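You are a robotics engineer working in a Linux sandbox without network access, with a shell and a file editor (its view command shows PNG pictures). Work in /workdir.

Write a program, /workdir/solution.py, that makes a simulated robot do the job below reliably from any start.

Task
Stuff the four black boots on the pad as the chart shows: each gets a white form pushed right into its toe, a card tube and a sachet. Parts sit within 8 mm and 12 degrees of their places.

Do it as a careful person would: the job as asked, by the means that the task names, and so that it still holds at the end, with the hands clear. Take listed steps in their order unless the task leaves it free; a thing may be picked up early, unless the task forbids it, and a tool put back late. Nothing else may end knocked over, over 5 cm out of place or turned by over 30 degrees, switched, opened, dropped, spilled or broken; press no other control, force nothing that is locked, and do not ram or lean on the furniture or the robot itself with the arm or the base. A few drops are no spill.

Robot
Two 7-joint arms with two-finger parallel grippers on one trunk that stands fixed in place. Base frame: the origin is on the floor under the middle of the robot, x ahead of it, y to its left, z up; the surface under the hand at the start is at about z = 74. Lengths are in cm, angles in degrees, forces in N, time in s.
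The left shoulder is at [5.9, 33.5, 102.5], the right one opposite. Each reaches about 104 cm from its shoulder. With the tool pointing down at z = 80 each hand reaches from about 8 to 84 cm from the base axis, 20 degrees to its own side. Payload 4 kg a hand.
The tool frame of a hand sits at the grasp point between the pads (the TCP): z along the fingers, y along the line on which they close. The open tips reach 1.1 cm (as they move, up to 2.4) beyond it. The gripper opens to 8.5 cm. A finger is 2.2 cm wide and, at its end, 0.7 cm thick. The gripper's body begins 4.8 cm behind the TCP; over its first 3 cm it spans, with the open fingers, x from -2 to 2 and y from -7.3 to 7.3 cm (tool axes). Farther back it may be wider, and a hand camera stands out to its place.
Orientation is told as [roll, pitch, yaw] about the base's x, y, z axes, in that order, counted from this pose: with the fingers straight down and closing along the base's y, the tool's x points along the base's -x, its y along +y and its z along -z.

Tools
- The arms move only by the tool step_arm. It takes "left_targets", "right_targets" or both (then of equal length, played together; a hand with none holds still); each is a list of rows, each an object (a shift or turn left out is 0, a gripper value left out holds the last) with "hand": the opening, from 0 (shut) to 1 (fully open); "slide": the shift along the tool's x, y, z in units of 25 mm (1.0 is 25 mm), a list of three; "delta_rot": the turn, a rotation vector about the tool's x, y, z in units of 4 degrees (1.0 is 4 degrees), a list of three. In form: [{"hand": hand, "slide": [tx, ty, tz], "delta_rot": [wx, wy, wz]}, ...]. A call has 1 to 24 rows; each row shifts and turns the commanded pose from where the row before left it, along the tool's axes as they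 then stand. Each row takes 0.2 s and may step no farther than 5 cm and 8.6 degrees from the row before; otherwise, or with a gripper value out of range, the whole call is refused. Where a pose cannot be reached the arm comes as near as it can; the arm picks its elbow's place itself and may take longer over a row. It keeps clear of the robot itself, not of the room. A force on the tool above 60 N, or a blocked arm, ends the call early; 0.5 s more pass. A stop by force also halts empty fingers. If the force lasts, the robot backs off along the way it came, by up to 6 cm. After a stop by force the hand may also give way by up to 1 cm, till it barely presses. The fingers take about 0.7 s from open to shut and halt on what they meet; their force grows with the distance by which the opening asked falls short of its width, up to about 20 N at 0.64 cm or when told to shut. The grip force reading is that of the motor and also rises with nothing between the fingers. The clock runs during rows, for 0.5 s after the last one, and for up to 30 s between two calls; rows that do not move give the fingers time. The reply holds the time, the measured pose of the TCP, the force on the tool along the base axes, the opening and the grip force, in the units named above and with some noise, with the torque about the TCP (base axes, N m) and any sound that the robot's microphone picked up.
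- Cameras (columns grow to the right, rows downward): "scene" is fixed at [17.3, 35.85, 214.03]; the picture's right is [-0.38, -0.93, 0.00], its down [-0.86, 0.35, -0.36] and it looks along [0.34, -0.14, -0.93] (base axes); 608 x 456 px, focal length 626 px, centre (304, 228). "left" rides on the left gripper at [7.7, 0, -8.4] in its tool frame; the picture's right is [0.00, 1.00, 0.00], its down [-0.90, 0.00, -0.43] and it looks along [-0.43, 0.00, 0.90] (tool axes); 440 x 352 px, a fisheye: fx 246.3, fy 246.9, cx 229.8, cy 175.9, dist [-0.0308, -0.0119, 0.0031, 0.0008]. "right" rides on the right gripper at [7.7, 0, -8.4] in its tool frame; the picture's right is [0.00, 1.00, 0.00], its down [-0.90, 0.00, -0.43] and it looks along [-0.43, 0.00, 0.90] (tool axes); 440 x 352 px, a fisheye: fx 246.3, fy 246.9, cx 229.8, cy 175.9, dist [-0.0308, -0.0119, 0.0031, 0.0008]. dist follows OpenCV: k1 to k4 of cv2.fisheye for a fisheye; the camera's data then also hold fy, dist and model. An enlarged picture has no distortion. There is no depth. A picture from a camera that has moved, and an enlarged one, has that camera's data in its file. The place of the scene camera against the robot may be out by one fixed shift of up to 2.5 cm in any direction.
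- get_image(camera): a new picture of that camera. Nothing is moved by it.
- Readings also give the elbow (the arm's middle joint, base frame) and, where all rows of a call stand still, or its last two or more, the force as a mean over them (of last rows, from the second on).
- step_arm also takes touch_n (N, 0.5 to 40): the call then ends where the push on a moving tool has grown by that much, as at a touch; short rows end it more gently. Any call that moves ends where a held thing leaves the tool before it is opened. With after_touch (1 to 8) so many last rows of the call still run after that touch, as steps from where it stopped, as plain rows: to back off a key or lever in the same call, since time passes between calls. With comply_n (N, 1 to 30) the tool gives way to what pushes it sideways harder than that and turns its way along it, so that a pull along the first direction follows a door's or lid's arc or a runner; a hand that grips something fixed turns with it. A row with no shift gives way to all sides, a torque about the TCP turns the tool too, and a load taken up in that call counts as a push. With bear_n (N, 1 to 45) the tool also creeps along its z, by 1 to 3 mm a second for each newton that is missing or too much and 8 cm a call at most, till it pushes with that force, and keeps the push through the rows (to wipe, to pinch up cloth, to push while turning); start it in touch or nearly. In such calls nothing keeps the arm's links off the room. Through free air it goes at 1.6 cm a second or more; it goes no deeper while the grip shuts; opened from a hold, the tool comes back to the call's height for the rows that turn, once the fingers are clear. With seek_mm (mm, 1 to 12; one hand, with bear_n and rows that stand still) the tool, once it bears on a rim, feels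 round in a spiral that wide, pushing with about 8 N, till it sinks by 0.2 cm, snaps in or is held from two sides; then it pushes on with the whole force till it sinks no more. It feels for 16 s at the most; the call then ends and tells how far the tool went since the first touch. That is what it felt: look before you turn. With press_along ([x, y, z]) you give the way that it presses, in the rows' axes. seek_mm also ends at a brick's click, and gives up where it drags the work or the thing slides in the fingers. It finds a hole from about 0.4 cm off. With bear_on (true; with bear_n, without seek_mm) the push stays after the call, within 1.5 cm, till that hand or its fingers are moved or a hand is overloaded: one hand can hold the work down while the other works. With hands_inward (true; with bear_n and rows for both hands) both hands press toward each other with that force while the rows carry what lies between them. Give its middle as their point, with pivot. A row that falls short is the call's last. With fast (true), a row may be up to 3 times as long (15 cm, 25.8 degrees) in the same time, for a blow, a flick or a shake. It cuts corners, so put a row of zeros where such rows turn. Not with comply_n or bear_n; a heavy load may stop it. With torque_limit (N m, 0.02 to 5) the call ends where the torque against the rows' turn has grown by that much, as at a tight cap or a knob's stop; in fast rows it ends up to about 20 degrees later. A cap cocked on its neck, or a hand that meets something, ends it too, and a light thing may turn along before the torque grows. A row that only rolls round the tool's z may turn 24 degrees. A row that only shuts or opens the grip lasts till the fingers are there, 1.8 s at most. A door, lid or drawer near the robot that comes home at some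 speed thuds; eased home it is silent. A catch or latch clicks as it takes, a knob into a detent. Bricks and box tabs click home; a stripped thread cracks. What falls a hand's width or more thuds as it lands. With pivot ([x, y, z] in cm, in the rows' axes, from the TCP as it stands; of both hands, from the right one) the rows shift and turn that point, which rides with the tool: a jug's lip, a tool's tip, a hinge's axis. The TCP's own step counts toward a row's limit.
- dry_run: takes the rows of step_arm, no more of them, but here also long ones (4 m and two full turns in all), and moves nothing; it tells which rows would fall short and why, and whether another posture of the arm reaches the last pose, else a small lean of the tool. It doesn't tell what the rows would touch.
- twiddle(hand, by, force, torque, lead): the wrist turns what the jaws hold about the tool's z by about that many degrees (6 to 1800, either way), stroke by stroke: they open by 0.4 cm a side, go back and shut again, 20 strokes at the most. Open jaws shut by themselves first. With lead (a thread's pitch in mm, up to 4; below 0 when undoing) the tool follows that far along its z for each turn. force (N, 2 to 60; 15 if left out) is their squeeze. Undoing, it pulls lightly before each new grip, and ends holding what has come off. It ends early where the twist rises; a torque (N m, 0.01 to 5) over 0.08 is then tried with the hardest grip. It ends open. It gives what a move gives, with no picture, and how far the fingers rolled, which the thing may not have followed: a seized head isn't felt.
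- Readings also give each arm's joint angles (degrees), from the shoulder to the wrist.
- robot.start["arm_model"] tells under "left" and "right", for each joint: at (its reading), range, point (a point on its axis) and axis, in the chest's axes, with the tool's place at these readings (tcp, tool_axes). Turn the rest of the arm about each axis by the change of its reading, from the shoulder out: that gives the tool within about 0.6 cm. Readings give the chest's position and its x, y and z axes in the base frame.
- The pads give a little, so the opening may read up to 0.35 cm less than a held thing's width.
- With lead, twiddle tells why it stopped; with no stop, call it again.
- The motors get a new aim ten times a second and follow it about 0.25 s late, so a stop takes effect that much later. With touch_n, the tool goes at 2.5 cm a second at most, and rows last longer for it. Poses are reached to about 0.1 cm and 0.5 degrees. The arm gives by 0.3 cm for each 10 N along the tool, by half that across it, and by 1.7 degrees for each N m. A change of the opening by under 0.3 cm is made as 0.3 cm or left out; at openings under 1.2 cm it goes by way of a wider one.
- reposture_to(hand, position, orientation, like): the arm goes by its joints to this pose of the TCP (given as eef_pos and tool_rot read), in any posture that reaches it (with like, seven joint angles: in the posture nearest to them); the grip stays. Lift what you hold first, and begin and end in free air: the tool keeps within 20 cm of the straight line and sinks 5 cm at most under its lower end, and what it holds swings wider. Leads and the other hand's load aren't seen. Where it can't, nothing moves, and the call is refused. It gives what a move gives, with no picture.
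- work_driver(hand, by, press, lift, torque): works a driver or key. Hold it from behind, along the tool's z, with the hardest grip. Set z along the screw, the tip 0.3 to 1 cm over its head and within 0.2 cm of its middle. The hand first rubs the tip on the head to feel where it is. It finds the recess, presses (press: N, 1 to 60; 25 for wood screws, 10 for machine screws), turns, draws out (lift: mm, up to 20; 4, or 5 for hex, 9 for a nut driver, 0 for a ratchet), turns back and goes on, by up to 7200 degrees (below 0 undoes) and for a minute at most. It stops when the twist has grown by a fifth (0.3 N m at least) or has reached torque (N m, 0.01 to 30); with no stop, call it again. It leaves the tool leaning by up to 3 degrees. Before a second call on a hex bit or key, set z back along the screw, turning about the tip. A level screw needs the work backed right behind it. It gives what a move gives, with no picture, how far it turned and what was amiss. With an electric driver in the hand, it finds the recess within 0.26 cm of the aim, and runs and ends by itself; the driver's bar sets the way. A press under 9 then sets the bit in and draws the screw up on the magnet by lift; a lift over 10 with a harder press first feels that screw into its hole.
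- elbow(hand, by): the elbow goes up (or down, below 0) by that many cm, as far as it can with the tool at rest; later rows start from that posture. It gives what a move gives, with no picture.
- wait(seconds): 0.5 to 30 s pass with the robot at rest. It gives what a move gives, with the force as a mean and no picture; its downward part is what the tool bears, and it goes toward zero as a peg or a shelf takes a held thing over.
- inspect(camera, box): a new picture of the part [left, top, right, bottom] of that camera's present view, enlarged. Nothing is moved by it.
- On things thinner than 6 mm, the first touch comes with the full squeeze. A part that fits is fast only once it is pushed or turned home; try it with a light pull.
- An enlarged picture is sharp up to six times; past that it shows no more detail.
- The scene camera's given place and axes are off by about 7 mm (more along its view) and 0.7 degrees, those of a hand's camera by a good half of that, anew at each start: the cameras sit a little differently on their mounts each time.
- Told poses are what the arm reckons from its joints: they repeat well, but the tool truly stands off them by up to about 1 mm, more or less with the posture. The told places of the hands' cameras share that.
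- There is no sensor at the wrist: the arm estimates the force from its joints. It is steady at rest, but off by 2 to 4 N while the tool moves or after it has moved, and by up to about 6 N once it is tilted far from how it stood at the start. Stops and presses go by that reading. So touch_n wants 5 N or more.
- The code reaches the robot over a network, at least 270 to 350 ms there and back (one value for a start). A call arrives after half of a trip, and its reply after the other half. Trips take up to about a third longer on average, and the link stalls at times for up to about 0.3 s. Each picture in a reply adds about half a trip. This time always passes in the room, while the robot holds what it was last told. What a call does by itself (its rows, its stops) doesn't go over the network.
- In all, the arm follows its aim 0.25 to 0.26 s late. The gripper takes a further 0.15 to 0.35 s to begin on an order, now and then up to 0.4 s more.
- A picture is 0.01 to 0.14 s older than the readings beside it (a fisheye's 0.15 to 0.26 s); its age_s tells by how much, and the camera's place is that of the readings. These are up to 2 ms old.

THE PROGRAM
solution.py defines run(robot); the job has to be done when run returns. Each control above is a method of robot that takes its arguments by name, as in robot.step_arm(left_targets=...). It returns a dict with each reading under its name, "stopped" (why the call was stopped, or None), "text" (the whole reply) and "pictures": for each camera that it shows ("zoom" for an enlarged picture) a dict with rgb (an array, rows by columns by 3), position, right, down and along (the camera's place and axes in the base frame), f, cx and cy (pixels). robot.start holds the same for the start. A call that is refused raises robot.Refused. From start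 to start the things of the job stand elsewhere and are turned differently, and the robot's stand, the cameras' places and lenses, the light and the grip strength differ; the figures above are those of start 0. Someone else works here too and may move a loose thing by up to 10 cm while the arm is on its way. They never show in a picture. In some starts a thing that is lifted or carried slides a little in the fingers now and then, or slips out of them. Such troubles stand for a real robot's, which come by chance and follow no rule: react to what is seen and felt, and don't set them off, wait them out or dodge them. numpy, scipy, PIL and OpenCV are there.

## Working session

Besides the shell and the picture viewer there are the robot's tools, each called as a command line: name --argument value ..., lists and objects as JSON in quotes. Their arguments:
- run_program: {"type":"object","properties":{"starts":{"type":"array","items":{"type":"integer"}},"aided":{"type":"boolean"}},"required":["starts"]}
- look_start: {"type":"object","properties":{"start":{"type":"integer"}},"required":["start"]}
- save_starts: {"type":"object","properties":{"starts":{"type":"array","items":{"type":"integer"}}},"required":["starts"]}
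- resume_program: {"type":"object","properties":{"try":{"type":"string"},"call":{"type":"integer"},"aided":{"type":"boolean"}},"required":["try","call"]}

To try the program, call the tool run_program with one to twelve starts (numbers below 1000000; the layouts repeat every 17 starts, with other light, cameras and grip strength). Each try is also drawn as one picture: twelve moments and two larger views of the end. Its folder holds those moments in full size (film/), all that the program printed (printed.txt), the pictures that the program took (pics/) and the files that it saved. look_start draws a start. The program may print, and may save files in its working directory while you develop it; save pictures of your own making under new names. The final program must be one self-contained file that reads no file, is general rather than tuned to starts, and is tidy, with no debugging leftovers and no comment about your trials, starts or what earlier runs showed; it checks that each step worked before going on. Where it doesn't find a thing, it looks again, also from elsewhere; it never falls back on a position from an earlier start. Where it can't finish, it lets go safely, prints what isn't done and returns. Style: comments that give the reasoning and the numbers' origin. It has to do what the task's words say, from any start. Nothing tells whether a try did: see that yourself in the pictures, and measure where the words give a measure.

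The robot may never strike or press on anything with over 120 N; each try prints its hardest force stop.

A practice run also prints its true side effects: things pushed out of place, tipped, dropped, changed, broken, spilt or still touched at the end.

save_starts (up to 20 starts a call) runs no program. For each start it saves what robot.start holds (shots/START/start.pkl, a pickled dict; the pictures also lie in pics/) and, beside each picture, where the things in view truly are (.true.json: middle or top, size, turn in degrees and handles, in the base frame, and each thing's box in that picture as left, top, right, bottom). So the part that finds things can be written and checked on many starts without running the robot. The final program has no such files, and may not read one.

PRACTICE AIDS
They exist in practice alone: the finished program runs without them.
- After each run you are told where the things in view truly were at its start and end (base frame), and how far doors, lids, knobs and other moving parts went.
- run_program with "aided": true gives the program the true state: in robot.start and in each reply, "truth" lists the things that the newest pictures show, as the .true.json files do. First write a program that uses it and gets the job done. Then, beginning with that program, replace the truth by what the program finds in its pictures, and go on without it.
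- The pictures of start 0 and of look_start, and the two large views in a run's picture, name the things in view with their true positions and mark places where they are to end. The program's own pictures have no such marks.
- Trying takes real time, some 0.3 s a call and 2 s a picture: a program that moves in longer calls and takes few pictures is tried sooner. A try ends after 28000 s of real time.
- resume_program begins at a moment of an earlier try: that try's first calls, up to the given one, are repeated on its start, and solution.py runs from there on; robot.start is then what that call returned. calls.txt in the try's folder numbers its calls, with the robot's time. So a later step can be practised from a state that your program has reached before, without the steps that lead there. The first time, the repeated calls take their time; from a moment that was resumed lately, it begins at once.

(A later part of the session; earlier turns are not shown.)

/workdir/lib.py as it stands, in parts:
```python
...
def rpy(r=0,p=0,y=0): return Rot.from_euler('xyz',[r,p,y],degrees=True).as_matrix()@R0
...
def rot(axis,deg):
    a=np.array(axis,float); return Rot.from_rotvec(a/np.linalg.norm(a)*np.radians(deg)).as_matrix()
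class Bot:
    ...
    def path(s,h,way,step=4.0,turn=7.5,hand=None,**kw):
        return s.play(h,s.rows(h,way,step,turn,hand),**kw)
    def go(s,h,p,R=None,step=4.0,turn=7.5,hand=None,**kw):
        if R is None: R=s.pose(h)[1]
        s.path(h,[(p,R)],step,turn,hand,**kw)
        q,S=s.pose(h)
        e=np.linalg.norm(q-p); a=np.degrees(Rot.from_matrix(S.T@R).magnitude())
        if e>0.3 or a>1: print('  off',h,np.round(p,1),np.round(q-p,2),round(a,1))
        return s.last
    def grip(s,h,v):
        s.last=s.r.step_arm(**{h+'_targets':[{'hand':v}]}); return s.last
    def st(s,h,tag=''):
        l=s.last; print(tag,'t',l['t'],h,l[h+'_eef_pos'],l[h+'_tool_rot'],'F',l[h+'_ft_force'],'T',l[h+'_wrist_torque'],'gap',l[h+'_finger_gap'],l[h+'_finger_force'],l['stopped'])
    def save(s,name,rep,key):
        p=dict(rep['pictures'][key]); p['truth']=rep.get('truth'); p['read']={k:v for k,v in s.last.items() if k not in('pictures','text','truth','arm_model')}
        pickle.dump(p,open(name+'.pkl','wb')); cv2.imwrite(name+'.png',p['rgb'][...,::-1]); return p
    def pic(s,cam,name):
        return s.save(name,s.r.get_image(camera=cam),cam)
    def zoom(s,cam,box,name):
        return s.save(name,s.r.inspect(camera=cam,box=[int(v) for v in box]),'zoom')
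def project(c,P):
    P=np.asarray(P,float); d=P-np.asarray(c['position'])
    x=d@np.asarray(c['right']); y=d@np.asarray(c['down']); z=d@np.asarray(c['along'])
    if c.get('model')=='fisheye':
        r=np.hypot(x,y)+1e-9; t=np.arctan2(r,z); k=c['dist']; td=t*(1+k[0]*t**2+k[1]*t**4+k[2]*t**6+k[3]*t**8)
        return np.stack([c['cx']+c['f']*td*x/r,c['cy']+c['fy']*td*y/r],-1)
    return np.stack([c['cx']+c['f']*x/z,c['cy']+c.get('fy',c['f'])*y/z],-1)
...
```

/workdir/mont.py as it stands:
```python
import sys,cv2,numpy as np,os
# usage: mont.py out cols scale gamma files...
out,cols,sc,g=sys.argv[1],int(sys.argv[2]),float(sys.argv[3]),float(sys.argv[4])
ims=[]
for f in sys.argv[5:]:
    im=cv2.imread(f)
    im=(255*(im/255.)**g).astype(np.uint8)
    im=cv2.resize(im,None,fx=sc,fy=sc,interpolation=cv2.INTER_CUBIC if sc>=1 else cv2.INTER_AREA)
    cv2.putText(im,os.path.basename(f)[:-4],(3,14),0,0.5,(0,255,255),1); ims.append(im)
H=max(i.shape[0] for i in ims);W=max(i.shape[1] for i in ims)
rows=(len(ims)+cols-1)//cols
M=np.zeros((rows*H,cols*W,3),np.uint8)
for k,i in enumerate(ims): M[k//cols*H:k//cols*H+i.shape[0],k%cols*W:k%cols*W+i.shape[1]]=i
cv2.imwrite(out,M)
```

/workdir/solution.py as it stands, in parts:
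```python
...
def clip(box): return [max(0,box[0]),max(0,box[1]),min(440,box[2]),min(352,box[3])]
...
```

View /workdir/v/a.png

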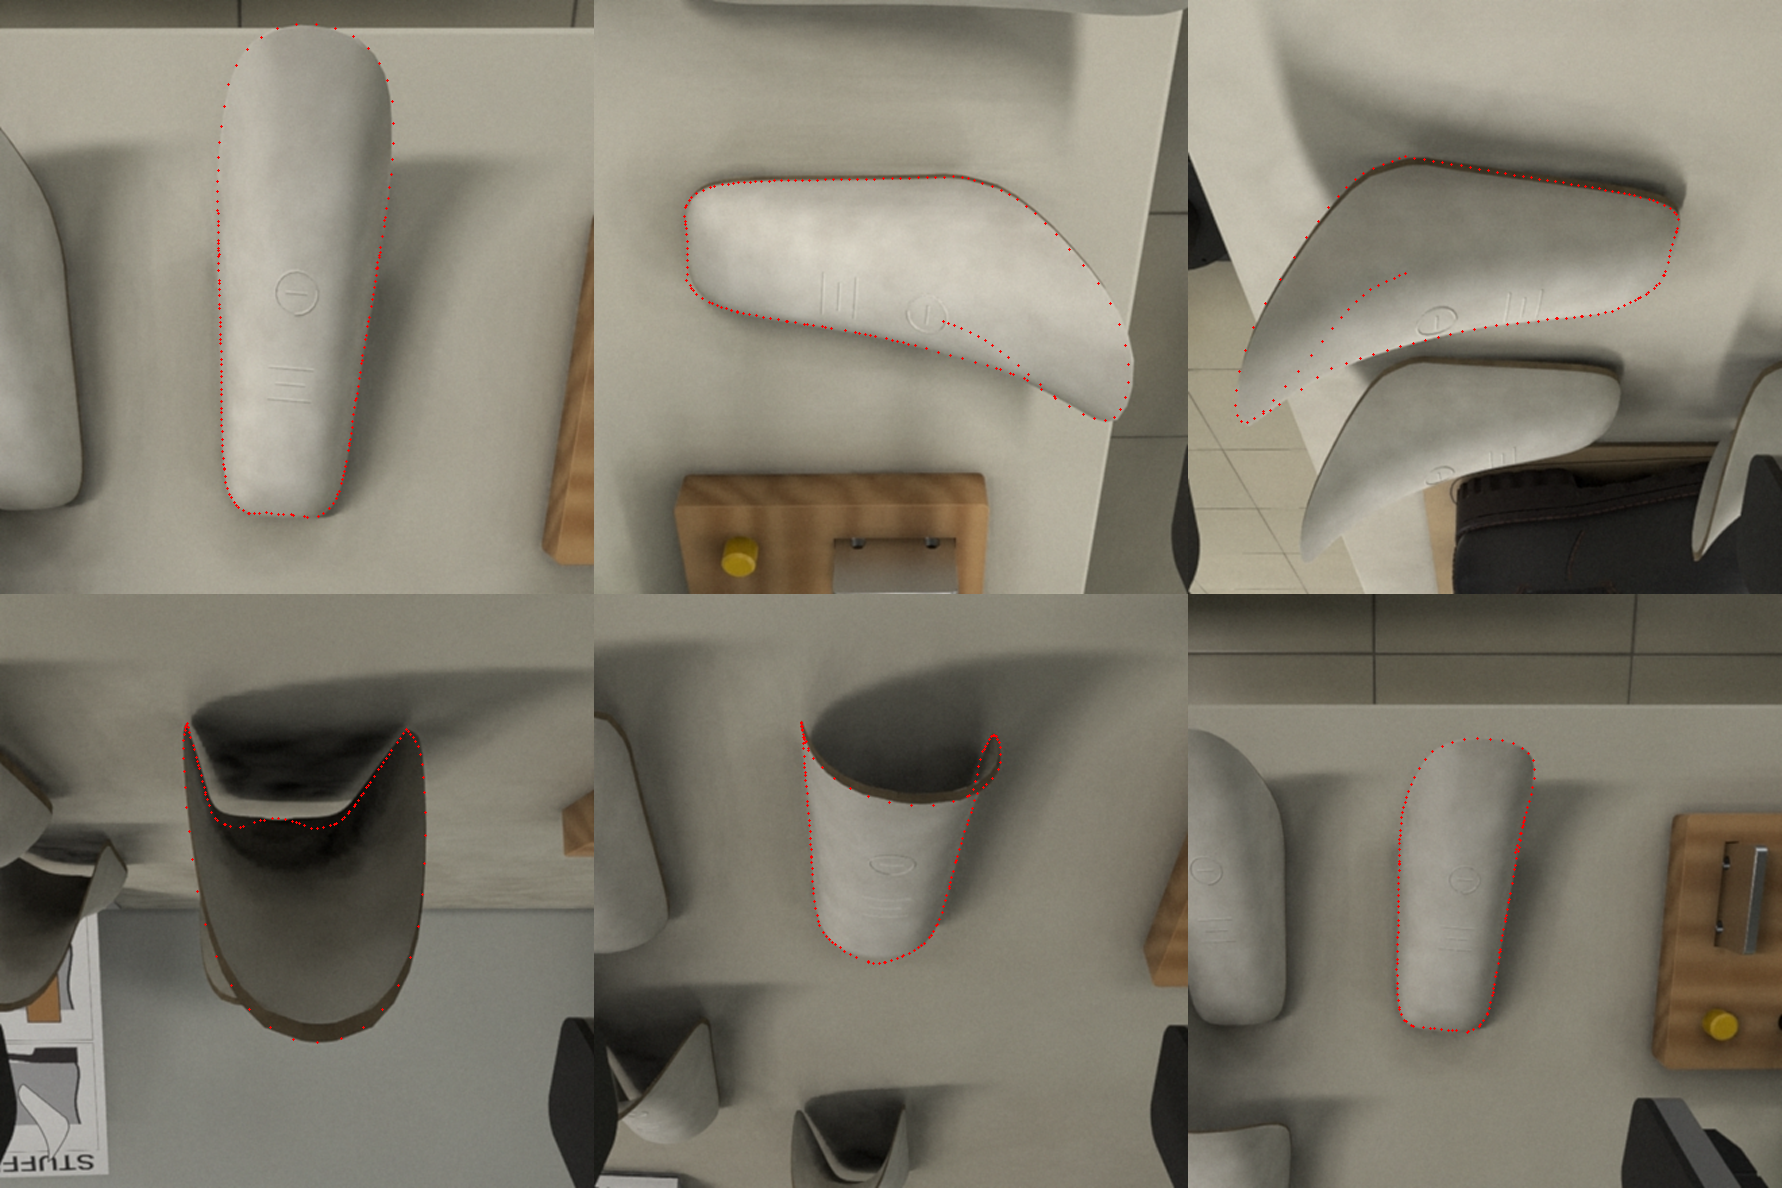

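```bash
cd /workdir; cat > geo.py <<'E'
import numpy as np,cv2
from scipy.ndimage import distance_transform_edt as edt, map_coordinates
from scipy.interpolate import PchipInterpolator as PI
HEEL=np.array([(-12.9,76),(-12.9,77.85),(-13.2,80),(-12.9,82),(-12.45,85),(-12.3,87),(-12.45,88.5),(-12.85,91.35)])
FRONT=np.array([(12.7,76),(12.7,78),(12.3,79.5),(11.1,80.2),(9.1,80.7),(7.1,81.2),(5.1,81.7),(3.1,82.7),(2.1,83.4),(1.1,84.4),(0.1,85.7),(-0.6,87.3),(-0.9,89),(-0.9,91.35)])
SOLE=np.array([(-14,77.85),(-7.5,77.8),(-5,77.5),(-2,76.95),(1.5,76.4),(5,76.4),(9,76.65),(13,77.05)])
D=0.1; gx=np.arange(-26,16,D); gy=np.arange(0,8,D); gz=np.arange(74,110,D)
def build():
    X,Y,Z=np.meshgrid(gx,gy,gz,indexing='ij',sparse=True)
    a=np.interp(Z,HEEL[:,1],HEEL[:,0]); b=np.interp(Z,FRONT[:,1],FRONT[:,0])
    w=np.interp(Z,[76,79,82,85,88,91.35],[4.4,4.3,3.8,3.55,3.5,3.6])
    n=np.interp(Z,[78,86],[2.6,2.0])
    def ins(m): return (np.abs((X-(a+b)/2)/((b-a)/2+m))**n+(Y/(w+m))**n)<1
    inner=ins(0)&(Z>np.interp(X,SOLE[:,0],SOLE[:,1]))
    solid=(Z<91.35)&~inner&ins(0.3+np.clip(88-Z,0,9)*0.15)
    solid|=(Z>90)&(Z<94.1)&(Y<0.7)&(np.abs(X-(-13.0-(Z-91.35)*0.08))<0.2)
    s=(edt(~solid)-edt(solid)); return ((s-0.5*np.sign(s))*D).astype(np.float32)
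try: SDF=np.load('sdf.npy')
except Exception: SDF=build(); np.save('sdf.npy',SDF)
def sdf(P): return map_coordinates(SDF,[(P[...,0]-gx[0])/D,np.abs(P[...,1])/D,(P[...,2]-gz[0])/D],order=1,mode='nearest')
# form: table attitude, origin under the truth centre
RX=[-7.9,-6.75,-5.75,-4.75,-3.75,-1.75,0.25,2.25,4.25,5.25,6.25,7.05,7.55,7.9]
RH=[9.45,8.2,7.3,6.6,6.05,5.2,4.55,4.15,3.7,3.45,2.95,2.35,1.55,0.8]
def form(nx=26,nt=21):
    h=PI(RX,RH); w=PI([-8,-5,-2.8,1,5,6.5,7.4,7.9],[3.7,3.48,3.42,3.15,2.9,2.7,2.3,1.6])
    cx=PI([0,0.5,1.2,3,5.5,7.5,9.5],[-2.7,-3.6,-4.35,-5.45,-6.55,-7.35,-7.9])
    t=np.linspace(0,np.pi,nt)[None,:]; s=np.sin(np.linspace(0,np.pi/2,nx))[:,None]
    def sec(x):
        n=np.interp(x,[-7,7],[2.15,2.4]); b=np.interp(x,[-2.8,7.9],[0,0.4])
        return w(x)*np.sign(np.cos(t))*np.abs(np.cos(t))**(2/n),b+(h(x)-b)*np.abs(np.sin(t))**(2/n)
    x0=np.full((1,nt),-5.)
    for _ in range(25): x0=0.5*x0+0.5*cx(sec(x0)[1])
    x=x0+(7.9-x0)*s; y,z=sec(x); return np.stack([x,y,z],-1)
FORM=form()
def gripper(gap):
    """outline points (s across in the boot's plane, lateral, depth behind the closed tips)"""
    g=gap/2; pts=[]
    prof=[(0,0.65,1.1),(0.6,0.65,1.1),(0.7,1.1,0.75),(1.1,1.3,0.75),(3.7,1.3,1.1),(4.5,1.9,1.35),(4.6,2.9,0.8),(4.9,3.25,0.8),(8.5,6.2,1.4),(9.0,6.35,1.4),(9.4,6.1,1.4),(10.9,4.25,1.2),(12.5,3.8,1),(18,3.8,1)]
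    for (d0,s0,l0),(d1,s1,l1) in zip(prof,prof[1:]):
        for k in np.linspace(0,1,max(2,int(np.hypot(d1-d0,s1-s0)/0.3))):
            d=d0+k*(d1-d0); s=s0+k*(s1-s0)+g*np.interp(d,[5,9,10],[1,0.25,0]); l=l0+k*(l1-l0)
            for sg in(-1,1): pts+=[(sg*s,l,d),(sg*s,0,d)]
    for d in np.arange(4,11,.5): pts+=[(sg*(1.7+(g if d<6 else 0)),1.95,d) for sg in (-1,1)]
    return np.array(pts)
def place(P,X,Z,phi):
    """tool-frame points (s forward, lateral, d up) with the tips at X,Z, leaning phi toward the heel"""
    c,s=np.cos(np.radians(phi)),np.sin(np.radians(phi)); X=np.asarray(X)[...,None];Z=np.asarray(Z)[...,None]
    x=X+P[:,0]*c-P[:,2]*s; z=Z+P[:,0]*s+P[:,2]*c
    return np.stack([x,np.broadcast_to(P[:,1],x.shape),z],-1)
def held(phi0,depth):
    top=np.array([-7.9,0,9.45]); c,s=np.cos(np.radians(phi0)),np.sin(np.radians(phi0))
    tip=top+depth*np.array([s,0,-c])-0.25*np.array([c,0,s])
    F=FORM[:,:11].reshape(-1,3)-tip
    return np.stack([F[:,0]*c+F[:,2]*s,F[:,1],-F[:,0]*s+F[:,2]*c],1)
def draw(poses,F,G,name):
    ims=[]
    for X,Z,phi in poses:
        S=14; im=np.full((34*S,40*S,3),255,np.uint8); f=lambda p:np.round(np.stack([(p[...,0]+25)*S,(108-p[...,-1])*S],-1)).astype(np.int32)
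        for c in (HEEL,FRONT,SOLE,np.array([(-13,91),(-13.2,94.1)])): cv2.polylines(im,[f(c)],False,(0,0,0),2)
        for P,col in((F,(255,0,0)),(G,(0,140,0))):
            if P is None: continue
            Q=place(P,X,Z,phi); d=sdf(Q)
            for q,e in zip(f(Q),d): cv2.circle(im,tuple(int(v) for v in q),1,col if e>0.1 else (0,0,255),-1)
            cv2.putText(im,f'{d.min():.2f}',(400,40 if P is F else 60),0,.6,col)
        cv2.putText(im,f'{X:.1f} {Z:.1f} {phi:.0f}',(400,20),0,.6,(0,0,0)); ims.append(im)
    while len(ims)%3: ims.append(np.zeros_like(im))
    cv2.imwrite(name,np.vstack([np.hstack(ims[i:i+3]) for i in range(0,len(ims),3)]))
E
cat > plan1.py <<'E'
from geo import *
F=held(45,2.2); G=gripper(0.6); G2=gripper(1.8)
Xs=np.arange(-14,-1,0.2)
for Z in np.arange(104,83,-1.0):
    row=[]
    for phi in range(-15,40,5):
        a=sdf(place(F,Xs,Xs*0+Z,phi)).min(1); b=sdf(place(G,Xs,Xs*0+Z,phi)).min(1)
        c=np.minimum(a,b); k=c.argmax(); row.append(f'{Xs[k]:5.1f}:{c[k]:5.2f}')
    print(f'{Z:5.1f}',' '.join(row))
print('     ',' '.join(f'{p:11d}' for p in range(-15,40,5)))
E
python3 plan1.py
```

```text
104.0  -6.4: 0.58  -1.2: 0.71  -1.2: 1.29  -1.2: 1.93  -1.2: 2.57  -1.2: 3.14  -1.2: 3.69  -1.2: 4.13  -1.2: 4.50  -1.2: 4.85  -1.2: 5.31
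103.0  -5.8: 0.51  -6.8: 0.49  -1.2: 0.85  -1.2: 1.38  -1.2: 1.91  -1.2: 2.42  -1.2: 2.89  -1.2: 3.29  -1.2: 3.62  -1.2: 4.01  -1.2: 4.52
102.0  -5.2: 0.45  -6.2: 0.42  -1.2: 0.49  -1.2: 0.88  -1.2: 1.32  -1.2: 1.73  -1.2: 2.14  -1.2: 2.47  -1.2: 2.81  -1.2: 3.26  -1.2: 3.82
101.0  -4.8: 0.37  -5.4: 0.28  -6.6: 0.22  -1.2: 0.43  -1.2: 0.80  -1.2: 1.12  -1.2: 1.40  -1.2: 1.73  -1.2: 2.16  -1.2: 2.68  -1.2: 3.28
100.0  -4.0: 0.27  -5.2: 0.14  -6.0: 0.11  -1.2: 0.13  -1.2: 0.36  -1.2: 0.54  -1.2: 0.89  -1.2: 1.36  -1.2: 1.84  -1.2: 2.32  -1.2: 2.65
 99.0  -3.6: 0.17  -4.4: 0.10  -5.4:-0.05  -1.2:-0.03  -1.2: 0.22  -1.2: 0.50  -1.2: 0.91  -1.2: 1.14  -1.2: 1.36  -1.2: 1.68  -1.2: 2.08
 98.0  -3.0: 0.13  -3.8: 0.04  -5.0: 0.03  -6.0:-0.07  -1.2: 0.19  -1.2: 0.23  -1.2: 0.48  -1.2: 0.79  -1.2: 1.12  -1.2: 1.48  -1.2: 1.83
 97.0  -2.8: 0.13  -3.4: 0.05  -4.6: 0.03  -5.4:-0.05  -1.2: 0.01  -1.2: 0.26  -1.2: 0.47  -1.2: 0.64  -1.2: 0.84  -1.2: 1.17  -1.2: 1.44
 96.0  -2.4: 0.11  -3.0: 0.05  -4.2: 0.03  -5.0: 0.03  -6.0:-0.06  -1.2: 0.09  -1.2: 0.35  -1.2: 0.61  -1.2: 0.75  -1.2: 0.94  -1.2: 1.15
 95.0  -2.0: 0.05  -2.6: 0.07  -3.4: 0.06  -4.4: 0.03  -5.4: 0.03  -6.6:-0.07  -1.2: 0.10  -1.2: 0.44  -1.2: 0.64  -1.2: 0.84  -1.2: 0.98
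 94.0  -2.0: 0.05  -2.8: 0.12  -3.2: 0.08  -3.6: 0.07  -5.2: 0.03  -5.8: 0.03  -7.0:-0.08  -1.2: 0.22  -1.2: 0.37  -1.2: 0.53  -1.2: 0.71
 93.0  -1.8: 0.09  -2.6: 0.13  -3.0: 0.13  -3.6: 0.13  -4.2: 0.13  -5.0: 0.10  -6.4: 0.03  -7.6:-0.08  -1.2: 0.12  -1.2: 0.20  -1.2: 0.30
 92.0  -1.2:-0.80  -1.2:-0.46  -2.6:-0.20  -3.8: 0.13  -4.2: 0.13  -4.8: 0.13  -5.4: 0.13  -6.8: 0.03  -8.2:-0.08  -1.2:-0.05  -1.2: 0.17
 91.0  -1.2:-1.80  -1.2:-1.46  -2.6:-1.20  -4.0:-0.82  -5.4:-0.33  -4.2: 0.13  -4.6: 0.19  -5.6: 0.17  -7.2: 0.10  -8.8:-0.08  -1.2:-0.25
 90.0 -14.0:-2.44  -1.2:-2.45  -2.6:-2.20  -4.0:-1.82  -5.4:-1.33  -6.6:-0.72  -7.0: 0.00  -6.0: 0.22  -5.4:-0.00  -8.2: 0.02  -9.4:-0.09
 89.0  -1.2:-2.72  -1.2:-2.49  -2.0:-2.45  -3.6:-2.45  -5.4:-2.33  -6.6:-1.72  -7.8:-1.00  -8.4:-0.18  -8.0: 0.01  -8.2: 0.03  -8.4: 0.02
 88.0 -14.0:-2.81  -1.2:-2.64  -1.4:-2.45  -2.8:-2.45  -4.4:-2.45  -6.4:-2.45  -7.8:-2.00  -9.0:-1.18  -9.4:-0.26  -8.6:-0.01  -8.8: 0.01
 87.0 -14.0:-2.81  -1.2:-2.70  -1.2:-2.54  -1.6:-2.45  -3.0:-2.45  -5.0:-2.45  -7.0:-2.45  -9.0:-2.18 -10.0:-1.26 -10.0:-0.25  -4.8:-0.03
 86.0 -14.0:-2.81  -1.2:-2.87  -1.2:-2.69  -1.2:-2.54  -1.8:-2.45  -3.4:-2.45  -5.2:-2.45  -7.4:-2.45 -10.0:-2.26 -11.0:-1.25  -9.6:-0.16
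 85.0 -14.0:-2.81  -1.2:-2.95  -1.2:-2.82  -1.2:-2.66  -1.2:-2.51  -2.0:-2.45  -3.4:-2.45  -5.0:-2.45  -7.8:-2.45 -11.0:-2.25 -10.4:-1.16
 84.0 -14.0:-2.81  -1.2:-2.95  -1.2:-2.87  -1.2:-2.80  -1.2:-2.73  -1.2:-2.56  -2.0:-2.52  -3.2:-2.49  -4.8:-2.45  -7.8:-2.45 -10.4:-2.16
              -15         -10          -5           0           5          10          15          20          25          30          35
```

```bash
cd /workdir; sed -i 's/solid=(Z<91.35)&~inner&ins(0.3+np.clip(88-Z,0,9)\*0.15)/solid=(Z<91.35)\&~inner/' geo.py; rm sdf.npy; cat > plan1.py <<'E'
from geo import *
import heapq,sys
dep=float(sys.argv[1]); phi0=float(sys.argv[2])
F=held(phi0,dep); G=gripper(0.6); G2=gripper(1.8)
Xs=np.arange(-12,0,0.2); Zs=np.arange(108,83,-0.2); Ps=np.arange(-12,50,2.)
CF=np.zeros((len(Ps),len(Zs),len(Xs)),np.float32); CG=CF.copy()
ZZ,XX=np.meshgrid(Zs,Xs,indexing='ij')
for i,phi in enumerate(Ps):
    CF[i]=sdf(place(F,XX,ZZ,phi)).min(-1); CG[i]=sdf(place(G,XX,ZZ,phi)).min(-1)
np.savez('cl.npz',CF=CF,CG=CG)
C=np.minimum(CF,CG)
for k in range(0,len(Zs),3):
    print(f'{Zs[k]:5.1f}',' '.join((f'{Xs[C[i,k].argmax()]:5.1f}:{C[i,k].max():5.2f}' if C[i,k].max()>-0.3 else ' '*11) for i in range(0,len(Ps)-2,2)))
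print('     ',' '.join(f'{p:11.0f}' for p in Ps[:-2:2]))
E
python3 plan1.py 2.2 45
```

```text
108.0  -9.2: 1.61 -10.2: 1.70 -11.2: 1.85 -12.0: 2.07 -12.0: 2.36 -12.0: 2.65 -12.0: 3.00 -12.0: 3.40 -12.0: 3.94 -12.0: 4.65 -12.0: 5.44 -12.0: 6.28 -12.0: 7.17 -11.2: 8.10 -10.8: 8.87
107.4  -9.0: 1.26 -10.0: 1.32 -11.2: 1.45 -12.0: 1.63 -12.0: 1.88 -12.0: 2.14 -12.0: 2.46 -12.0: 2.82 -12.0: 3.34 -12.0: 4.05 -12.0: 4.84 -12.0: 5.68 -12.0: 6.57 -11.6: 7.50 -11.0: 8.27
106.8  -8.6: 0.99  -9.8: 1.03 -11.0: 1.11 -12.0: 1.26 -12.0: 1.46 -12.0: 1.67 -12.0: 1.93 -12.0: 2.27 -12.0: 2.75 -12.0: 3.45 -12.0: 4.24 -12.0: 5.08 -12.0: 5.97 -11.8: 6.90 -11.4: 7.67
106.2  -8.4: 0.82  -9.4: 0.84 -10.6: 0.89 -11.8: 0.96 -12.0: 1.11 -12.0: 1.27 -12.0: 1.44 -12.0: 1.73 -12.0: 2.16 -12.0: 2.85 -12.0: 3.64 -12.0: 4.48 -12.0: 5.37 -12.0: 6.30 -11.6: 7.07
105.6  -8.2: 0.72  -9.0: 0.74 -10.2: 0.75 -11.4: 0.80 -12.0: 0.87 -12.0: 0.99 -12.0: 1.03 -12.0: 1.20 -12.0: 1.57 -12.0: 2.25 -12.0: 3.04 -12.0: 3.88 -12.0: 4.77 -12.0: 5.70 -11.6: 6.47
105.0  -7.8: 0.65  -8.8: 0.65  -9.8: 0.66 -10.8: 0.69 -12.0: 0.74 -12.0: 0.81 -12.0: 0.78 -12.0: 0.74 -12.0: 0.99 -12.0: 1.65 -12.0: 2.44 -12.0: 3.28 -12.0: 4.17 -12.0: 5.10 -11.6: 5.87
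104.4  -7.4: 0.60  -8.2: 0.60  -9.2: 0.61 -10.2: 0.61 -11.2: 0.65 -12.0: 0.69 -12.0: 0.68 -12.0: 0.49 -12.0: 0.47 -12.0: 1.05 -12.0: 1.84 -12.0: 2.68 -12.0: 3.57 -12.0: 4.50 -11.6: 5.27
103.8  -7.0: 0.54  -7.8: 0.54  -8.8: 0.54  -9.6: 0.55 -10.6: 0.58 -11.8: 0.60 -12.0: 0.65 -12.0: 0.41 -12.0: 0.09 -12.0: 0.45 -12.0: 1.24 -12.0: 2.08 -12.0: 2.97 -12.0: 3.90 -11.6: 4.67
103.2  -6.6: 0.51  -7.4: 0.51  -8.2: 0.51  -9.0: 0.51 -10.0: 0.51 -10.8: 0.54 -12.0: 0.56 -12.0: 0.41 -12.0: 0.03 -12.0:-0.15 -12.0: 0.64 -12.0: 1.48 -12.0: 2.37 -12.0: 3.30 -11.6: 4.07
102.6  -6.2: 0.48  -6.8: 0.46  -7.6: 0.44  -8.6: 0.43  -9.4: 0.41 -10.4: 0.43 -11.4: 0.46 -12.0: 0.37 -12.0: 0.03             -12.0: 0.04 -12.0: 0.88 -12.0: 1.77 -12.0: 2.70 -11.6: 3.48
102.0  -5.8: 0.43  -6.6: 0.41  -7.4: 0.39  -8.2: 0.34  -9.2: 0.31 -10.2: 0.31 -11.0: 0.33 -12.0: 0.36 -12.0: 0.03                         -12.0: 0.28 -12.0: 1.17 -12.0: 2.10 -11.6: 2.88
101.4  -5.4: 0.37  -6.2: 0.36  -7.0: 0.29  -7.8: 0.23  -8.8: 0.16  -9.6: 0.16 -10.8: 0.17 -11.6: 0.17 -12.0:-0.01                                     -12.0: 0.57 -12.0: 1.50 -11.6: 2.28
100.8  -5.0: 0.32  -5.8: 0.27  -6.6: 0.18  -7.4: 0.12  -8.4: 0.07  -9.2: 0.03 -10.2:-0.03 -11.0:-0.03 -12.0: 0.01                                     -12.0:-0.03 -12.0: 0.90 -11.6: 1.68
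100.2  -4.8: 0.25  -5.6: 0.17  -6.2: 0.09  -7.4: 0.01  -8.0:-0.01  -9.0:-0.09  -9.8:-0.16 -10.6:-0.21 -11.6:-0.26                                                 -12.0: 0.30 -11.6: 1.09
 99.6  -4.4: 0.20  -5.2: 0.10  -5.8: 0.02  -6.8:-0.03  -7.6:-0.11  -8.6:-0.21  -9.4:-0.30                                                                         -12.0:-0.30 -11.6: 0.50
 99.0  -4.0: 0.13  -4.8: 0.04  -5.6:-0.06  -6.4:-0.09  -7.2:-0.17  -8.2:-0.28                                                                                                 -12.0:-0.04
 98.4  -3.6: 0.07  -4.6: 0.03  -5.4:-0.06  -6.2:-0.07  -7.0:-0.16  -8.0:-0.27                                                                                                            
 97.8  -3.4: 0.08  -4.6: 0.03  -5.0:-0.01  -6.0:-0.07  -6.8:-0.14  -7.6:-0.24  -8.6:-0.28                                                                                                
 97.2  -3.2: 0.09  -4.4: 0.03  -4.8: 0.03  -5.6:-0.06  -6.6:-0.13  -7.4:-0.22                                                                                                            
 96.6  -3.0: 0.11  -3.6: 0.05  -4.4: 0.03  -5.2:-0.03  -6.2:-0.07  -7.0:-0.17  -8.0:-0.30                                                                                                
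 96.0  -2.8: 0.09  -4.0: 0.03  -4.2: 0.03  -5.0: 0.03  -5.8:-0.04  -6.6:-0.13  -7.6:-0.21                                                                                                
 95.4  -2.4: 0.03  -3.0: 0.04  -4.0: 0.03  -5.0: 0.03  -5.4: 0.02  -6.4:-0.07  -7.2:-0.17  -8.2:-0.29                                                                                    
 94.8  -2.4: 0.07  -3.0: 0.07  -3.6: 0.07  -4.2: 0.04  -5.2: 0.03  -5.8:-0.02  -6.8:-0.09  -7.8:-0.22                                                                                    
 94.2  -2.4: 0.07  -3.0: 0.11  -3.4: 0.10  -3.8: 0.03  -5.2: 0.03  -5.6: 0.03  -6.6:-0.07  -7.4:-0.17  -8.4:-0.27                                                                        
 93.6  -2.4: 0.13  -2.6: 0.08  -3.2: 0.12  -3.6: 0.11  -4.2: 0.11  -5.6: 0.03  -6.0: 0.03  -7.0:-0.07  -8.0:-0.17                                                                        
 93.0  -2.4: 0.13  -2.6: 0.13  -3.2: 0.13  -3.6: 0.13  -4.0: 0.12  -4.6: 0.13  -6.0: 0.03  -6.4: 0.03  -7.6:-0.08  -8.6:-0.19                                                            
 92.4  -1.0:-0.21  -1.8: 0.03  -3.2: 0.13  -3.8: 0.13  -4.2: 0.13  -4.6: 0.13  -5.0: 0.13  -5.8: 0.05  -7.0: 0.02  -8.2:-0.11  -9.2:-0.28                                                
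 91.8                                      -4.0:-0.02  -4.2: 0.13  -4.6: 0.13  -5.0: 0.13  -5.6: 0.13  -6.4: 0.04  -7.6: 0.02  -8.8:-0.17                                                
 91.2                                                  -5.0:-0.23  -4.8: 0.13  -5.2: 0.13  -5.6: 0.13  -6.0: 0.13  -7.2: 0.08  -8.4:-0.08  -9.4:-0.18                                    
 90.6                                                                          -4.8: 0.16  -5.2: 0.22  -5.8: 0.22  -6.4: 0.15  -8.0:-0.04  -9.0:-0.10 -10.0:-0.26                        
 90.0                                                                                      -5.8: 0.16  -6.0: 0.22  -5.4: 0.18  -8.4: 0.01  -8.6: 0.02  -9.6:-0.15                        
 89.4                                                                                                  -5.4: 0.22  -4.4: 0.13  -7.8:-0.02  -8.6:-0.00  -9.4:-0.11                        
 88.8                                                                                                              -3.6: 0.20  -8.8:-0.01  -6.4:-0.07                                    
 88.2                                                                                                              -8.8:-0.25  -5.4:-0.06  -4.6:-0.09                                    
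 87.6                                                                                                                          -5.4:-0.15  -3.6:-0.12                                    
 87.0                                                                                                                                      -2.6:-0.12                                    
 86.4                                                                                                                                                  -1.8:-0.15                        
 85.8                                                                                                                                                              -1.6:-0.24            
 85.2                                                                                                                                                                                    
 84.6                                                                                                                                                                                    
 84.0                                                                                                                                                                                    
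 83.4                                                                                                                                                                                    
              -12          -8          -4           0           4           8          12          16          20          24          28          32          36          40          44
```

```bash
cd /workdir; cat > solution.py <<'E'
import sys; sys.path.insert(0,'/workdir')
from lib import *
Z=[0,0,1];Y=[0,1,0]
def things(rep,name): return [t for t in rep['truth'] if name in t['name']]
def show(rep,tag):
    print(tag,[(t['name'][:7],t['centre'],t['yaw'],t['tilt']) for t in rep['truth'] if ('form' in t['name'] and t['centre'][1]<42) or ('boot' in t['name'] and 20<t['centre'][1]<26)])
def sag(o,yaw,X,Zz,phi,y=0):
    R=rot(Z,yaw)@rot(Y,-phi)@rpy(0,0,270); tip=np.array([o[0],o[1],0])+rot(Z,yaw)@[X,y,Zz]
    return tip-2.4*R[:,2],R
def run(robot):
    b=Bot(robot); h='left'
    f=[t for t in things(robot.start,'form') if abs(t['centre'][0]-69.2)<1][0]
    bt=[t for t in things(robot.start,'black boot') if abs(t['centre'][1]-23.5)<1][0]
    b.path(h,[([50,30,112],rpy(0,0,100)),([55,45,110],rpy(0,0,200)),([55,48,105],rpy(0,0,270))],hand=0.35)
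    ph=45; c=s=0.7071
    tip=np.array([-7.9,74+9.45])+2.2*np.array([s,-c])-0.25*np.array([c,s])
    o,yaw=f['centre'],f['yaw']
    b.go(h,*sag(o,yaw,tip[0]-8*s,tip[1]+8*c,ph)); b.st(h); print(b.last['left_joint angles'])
    b.pic(h,'pre')
    b.go(h,*sag(o,yaw,tip[0],tip[1],ph),step=1.5); b.st(h)
    b.pic(h,'at')
    b.grip(h,0); b.st(h,'grip')
    r=robot.get_image(camera=h); b.save('grip',r,h); print([t for t in things(r,'form')])
    b.go(h,*sag(o,yaw,tip[0],tip[1]+15,ph),step=2); b.st(h)
    r=robot.get_image(camera=h); b.save('lift',r,h); print([t for t in things(r,'form')])
    b.go(h,*sag(o,yaw,tip[0],112,20),step=3)
    o,yaw=bt['centre'],bt['yaw']
    b.go(h,*sag(o,yaw,-9,110,-10),step=3); b.st(h); print(b.last['left_joint angles'])
    r=robot.get_image(camera=h); b.save('over',r,h); show(r,'over')
    way=[(-7.8,105,-10),(-6.1,102,-10),(-4.8,99.6,-10),(-4.0,98,-10),(-3.4,96,-9),(-3.1,94.2,-7),(-3.6,93,-2),(-4.4,91.9,6),(-5.0,90.7,13),(-5.2,90,17),(-4.8,89.4,20)]
    for i,w in enumerate(way):
        b.go(h,*sag(o,yaw,*w),step=0.7,turn=3); b.st(h,str(w))
        if i%2==0:
            r=robot.get_image(camera=h); b.save(f'in{i:02d}',r,h); show(r,'  ')
    b.grip(h,0.2); b.st(h,'open')
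    r=robot.get_image(camera=h); b.save('rel',r,h); show(r,'rel')
    b.path(h,[sag(o,yaw,-6.5,91,15),sag(o,yaw,-7.5,96,5)],step=0.7,turn=3)
    b.go(h,np.array(o)+[-9,-7.7,103-o[2]],rpy(0,0,270),hand=1.0)
    r=robot.get_image(camera=h); c=b.save('after',r,h); show(r,'after')
    u,v=project(c,[o[0]-7,o[1],89]); b.zoom(h,[u-85,max(0,v-70),u+85,v+70],'afterz')
E
```

```text
(no output)
```

run_program --starts '[0]' --aided true

```text
start 0: the program ran to its end; ended at 64 s after 36 calls; force stops 0; side effects: none; picture: runs/006_start0/film.png
truly, at the start (base frame, cm): marked boot pad middle [62.2, 16.5, 74.2], turned -90.0 degrees; left black boot middle [62.1, 34.7, 84.2], turned 0.0 degrees; right black boot middle [62.1, 23.5, 84.2], turned 0.0 degrees; left black boot middle [62.1, 9.5, 84.2], turned 0.0 degrees; right black boot middle [62.1, -1.7, 84.2], turned 0.0 degrees; white shoe form middle [50.1, 48.1, 78.9], turned 3.0 degrees; card tube middle [60.7, -14.5, 82.0], turned 77.0 degrees; silica gel sachet middle [44.3, -16.7, 77.1], turned -89.0 degrees; white shoe form middle [50.6, 61.2, 78.9], turned -5.0 degrees; card tube middle [70.3, -31.4, 82.0], turned -39.0 degrees; silica gel sachet middle [44.4, -23.9, 77.1], turned -89.0 degrees; white shoe form middle [69.2, 47.6, 78.9], turned -1.0 degrees; card tube middle [71.9, -14.5, 82.0], turned 111.0 degrees; silica gel sachet middle [49.3, -16.6, 77.1], turned -89.0 degrees; white shoe form middle [79.7, 59.1, 78.9], turned 7.0 degrees; card tube middle [94.4, -15.7, 82.0], turned 95.0 degrees
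truly, at the end (base frame, cm): marked boot pad middle [61.6, 16.5, 74.2], turned -90.0 degrees; left black boot middle [61.4, 34.7, 84.2], turned 0.0 degrees; right black boot middle [57.4, 22.4, 84.2], turned -1.0 degrees; left black boot middle [61.5, 9.5, 84.2], turned 0.0 degrees; right black boot middle [61.5, -1.6, 84.2], turned 0.0 degrees; white shoe form middle [50.1, 48.1, 78.9], turned 3.0 degrees; card tube middle [60.7, -14.5, 82.0], turned 77.0 degrees; silica gel sachet middle [44.3, -16.7, 77.1], turned -89.0 degrees; white shoe form middle [50.6, 61.2, 78.9], turned -5.0 degrees; card tube middle [70.3, -31.4, 82.0], turned -39.0 degrees; silica gel sachet middle [44.4, -23.9, 77.1], turned -89.0 degrees; white shoe form middle [54.5, 22.4, 89.4], turned 0.0 degrees; card tube middle [71.9, -14.5, 82.0], turned 111.0 degrees; silica gel sachet middle [49.3, -16.6, 77.1], turned -89.0 degrees; white shoe form middle [79.7, 59.1, 78.9], turned 7.0 degrees; card tube middle [94.4, -15.7, 82.0], turned 95.0 degrees
17, -0.31, -0.05] gap 0.32 15.4 None
   [('right b', [62.1, 23.5, 84.3], 0.0, 0), ('white s', [58.4, 23.5, 92.7], 0.0, 53)]
  off left [ 58.5  23.5 100.4] [0.14 0.07 0.68] 0.2
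(-4.0, 98, -10) t 37.0 left [58.66, 23.57, 101.04] [-10.0, 0.0, -89.8] F [-0.9, -3.4, 10.1] T [0.12, -0.24, 0.08] gap 0.44 16.8 None
(-3.4, 96, -9) t 38.8 left [59.19, 23.54, 98.4] [-9.5, 0.1, -90.0] F [3.3, -2.8, 13.2] T [0.29, 0.12, -0.05] gap 1.39 19.7 None
   [('right b', [60.5, 23.5, 86.0], -1.0, 8), ('white s', [56.1, 23.4, 89.7], -4.0, 81)]
  off left [59.3 23.5 96.6] [0.41 0.09 0.76] 0.6
(-3.1, 94.2, -7) t 40.9 left [59.7, 23.59, 97.34] [-6.5, -0.2, -89.8] F [7.0, -1.0, 21.9] T [0.11, 0.06, -0.23] gap 1.84 20.2 None
  off left [58.6 23.5 95.4] [ 0.75 -0.2   1.46] 1.9
(-3.6, 93, -2) t 42.6 left [59.33, 23.3, 96.86] [-0.1, -0.1, -90.0] F [18.5, -1.1, 37.7] T [-0.1, 0.0, -0.29] gap 2.36 19.9 None
   [('right b', [59.9, 23.2, 86.1], -2.0, 9), ('white s', [55.3, 23.3, 88.7], -170.0, 91)]
STOP stopped in row 5 (left hand): the held thing left the tool; the commanded pose is now the measured one
  off left [57.4 23.5 94.3] [-0.13  0.17 -1.14] 0.3
(-4.4, 91.9, 6) t 45.7 left [57.32, 23.67, 93.15] [6.3, -0.1, -89.9] F [4.8, -1.8, 10.5] T [0.07, -0.34, 0.07] gap 5.12 8.7 stopped in row 5 (left hand): the held thing left the tool; the commanded pose is now the measured one
(-5.0, 90.7, 13) t 47.2 left [56.43, 23.44, 93.28] [12.1, 0.1, -90.1] F [5.6, 1.6, 13.2] T [-0.16, 0.09, -0.26] gap 5.47 10.3 None
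   [('right b', [58.9, 23.4, 86.6], -1.0, 11), ('white s', [54.3, 23.4, 88.8], -6.0, 87)]
  off left [56.2 23.5 92.3] [ 0.34 -0.01  0.18] 0.8
(-5.2, 90, 17) t 49.2 left [56.54, 23.49, 92.48] [17.8, -0.2, -90.2] F [7.8, -0.8, 16.4] T [-0.02, 0.0, -0.09] gap 6.44 8.9 None
  off left [56.5 23.5 91.7] [ 0.16 -0.03  0.27] 0.5
(-4.8, 89.4, 20) t 50.5 left [56.64, 23.47, 91.93] [20.5, -0.1, -90.1] F [9.7, -0.7, 18.8] T [-0.07, -0.24, 0.08] gap 7.07 8.9 None
   [('right b', [59.0, 23.5, 86.3], 0.0, 10), ('white s', [54.4, 23.4, 88.5], 0.0, 89)]
open t 58.2 left [57.11, 23.48, 92.49] [20.0, -0.3, -90.0] F [3.4, -1.6, 6.4] T [0.03, 0.08, 0.04] gap 6.39 8.0 None
rel [('right b', [59.2, 23.4, 85.7], -1.0, 7), ('white s', [55.1, 23.4, 88.5], -9.0, 86)]
STOP stopped in row 4 (left hand): the held thing left the tool; the commanded pose is now the measured one
  off left [ 53.1  15.8 103. ] [-0.36 -0.04 -0.49] 0.5
after [('right b', [57.4, 22.4, 84.2], -1.0, 0), ('white s', [54.5, 22.4, 89.4], 0.0, 70)]
```

```bash
cd /workdir/runs/006_start0; head -c 3500 printed.txt; python3 ../../mont.py ../../v/a.png 4 1 0.7 pre.png at.png grip.png lift.png over.png in00.png in02.png in04.png in06.png in10.png rel.png afterz.png
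```

```text
 t 12.2 left [55.23, 47.81, 89.18] [45.1, 0.3, -91.1] F [0.1, 0.9, 1.9] T [-0.45, 0.1, -0.22] gap 2.96 0.1 None
[-68.0, 40.7, -55.3, 129.0, -29.3, -19.4, -24.6]
 t 14.8 left [61.03, 47.74, 83.31] [44.9, -0.3, -91.2] F [-1.2, -0.5, 2.5] T [-0.26, 0.02, -0.06] gap 2.96 0.0 None
grip t 17.3 left [61.04, 47.77, 83.37] [45.1, -0.3, -91.2] F [-0.8, 0.2, 2.2] T [-0.31, -0.2, -0.04] gap 0.32 15.8 None
[{'name': 'white shoe form', 'centre': [50.1, 48.1, 78.9], 'size': [15.5, 6.9, 10.0], 'yaw': 3.0, 'tilt': 3, 'foot_top_z': [73.4, 84.3]}, {'name': 'white shoe form', 'centre': [50.6, 61.2, 78.9], 'size': [15.5, 6.9, 10.0], 'yaw': -5.0, 'tilt': 3, 'foot_top_z': [73.4, 84.3]}, {'name': 'white shoe form', 'centre': [69.2, 47.6, 78.9], 'size': [15.5, 6.9, 10.0], 'yaw': -1.0, 'tilt': 3, 'foot_top_z': [73.4, 84.3]}, {'name': 'white shoe form', 'centre': [79.7, 59.1, 78.9], 'size': [15.5, 6.9, 10.0], 'yaw': 7.0, 'tilt': 3, 'foot_top_z': [73.4, 84.3]}]
 t 21.1 left [61.06, 47.65, 98.25] [44.5, -0.1, -91.1] F [0.0, -0.1, 0.4] T [-0.17, -0.15, -0.26] gap 0.32 15.3 None
[{'name': 'white shoe form', 'centre': [50.1, 48.1, 78.9], 'size': [15.5, 6.9, 10.0], 'yaw': 3.0, 'tilt': 3, 'foot_top_z': [73.4, 84.3]}, {'name': 'white shoe form', 'centre': [50.6, 61.2, 78.9], 'size': [15.5, 6.9, 10.0], 'yaw': -5.0, 'tilt': 3, 'foot_top_z': [73.4, 84.3]}, {'name': 'white shoe form', 'centre': [69.1, 47.6, 93.5], 'size': [15.5, 6.9, 10.0], 'yaw': -1.0, 'tilt': 2, 'foot_top_z': [88.3, 98.7]}, {'name': 'white shoe form', 'centre': [79.7, 59.1, 78.9], 'size': [15.5, 6.9, 10.0], 'yaw': 7.0, 'tilt': 3, 'foot_top_z': [73.4, 84.3]}]
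 t 27.5 left [53.62, 23.51, 112.35] [-9.8, 0.1, -89.9] F [0.1, -1.2, 0.2] T [0.23, -0.23, -0.31] gap 0.32 15.8 None
[9.8, 32.6, -0.7, 48.3, -1.3, 108.7, -100.8]
over [('right b', [62.1, 23.5, 84.2], 0.0, 0), ('white s', [54.4, 23.6, 103.1], 1.0, 53)]
(-7.8, 105, -10) t 30.6 left [54.75, 23.49, 107.38] [-9.8, 0.2, -89.9] F [-1.9, -1.5, 1.2] T [0.39, -0.61, -0.17] gap 0.32 15.3 None
   [('right b', [62.1, 23.5, 84.2], 0.0, 0), ('white s', [55.5, 23.6, 98.1], 1.0, 53)]
(-6.1, 102, -10) t 33.3 left [56.41, 23.46, 104.37] [-10.0, -0.3, -89.9] F [-2.2, -1.1, 1.4] T [0.09, -0.54, -0.21] gap 0.32 15.3 None
(-4.8, 99.6, -10) t 34.9 left [57.68, 23.43, 101.94] [-10.0, -0.1, -90.4] F [-1.6, -3.7, 2.0] T [0.17, -0.31, -0.05] gap 0.32 15.4 None
   [('right b', [62.1, 23.5, 84.3], 0.0, 0), ('white s', [58.4, 23.5, 92.7], 0.0, 53)]
  off left [ 58.5  23.5 100.4] [0.14 0.07 0.68] 0.2
(-4.0, 98, -10) t 37.0 left [58.66, 23.57, 101.04] [-10.0, 0.0, -89.8] F [-0.9, -3.4, 10.1] T [0.12, -0.24, 0.08] gap 0.44 16.8 None
(-3.4, 96, -9) t 38.8 left [59.19, 23.54, 98.4] [-9.5, 0.1, -90.0] F [3.3, -2.8, 13.2] T [0.29, 0.12, -0.05] gap 1.39 19.7 None
   [('right b', [60.5, 23.5, 86.0], -1.0, 8), ('white s', [56.1, 23.4, 89.7], -4.0, 81)]
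  off left [59.3 23.5 96.6] [0.41 0.09 0.76] 0.6
(-3.1, 94.2, -7) t 40.9 left [59.7, 23.59, 97.34] [-6.5, -0.2, -89.8] F [7.0, -1.0, 21.9] T [0.11, 0.06, -0.23] gap 1.84 20.2 None
  off left [58.6 23.5 95.4] [ 0.75 -0.2   1.46] 1.9
(-3.6, 93, -2) t 42.6 left [59.33, 23.3, 96.86] [-0.1, -0.1, -90.0] F [18.5, -1.1, 37.7] T [-0.1, 0.0, -0.29] gap 2.36 19.9 None
   [('right b', [59.9, 23.2, 86.1], -2.0, 9), ('white s', [55.3, 23.3, 88.7], -170.0, 91)]
STOP stopped in row 5 (left hand): the held thing left the tool; the commanded pose is now the measured one
  off left [57.4 23.5 94.3] [-0.13  0.17 -1.14] 0.3
(-4.4, 91.9, 6) t 45.7 left [57.32, 23.67
```

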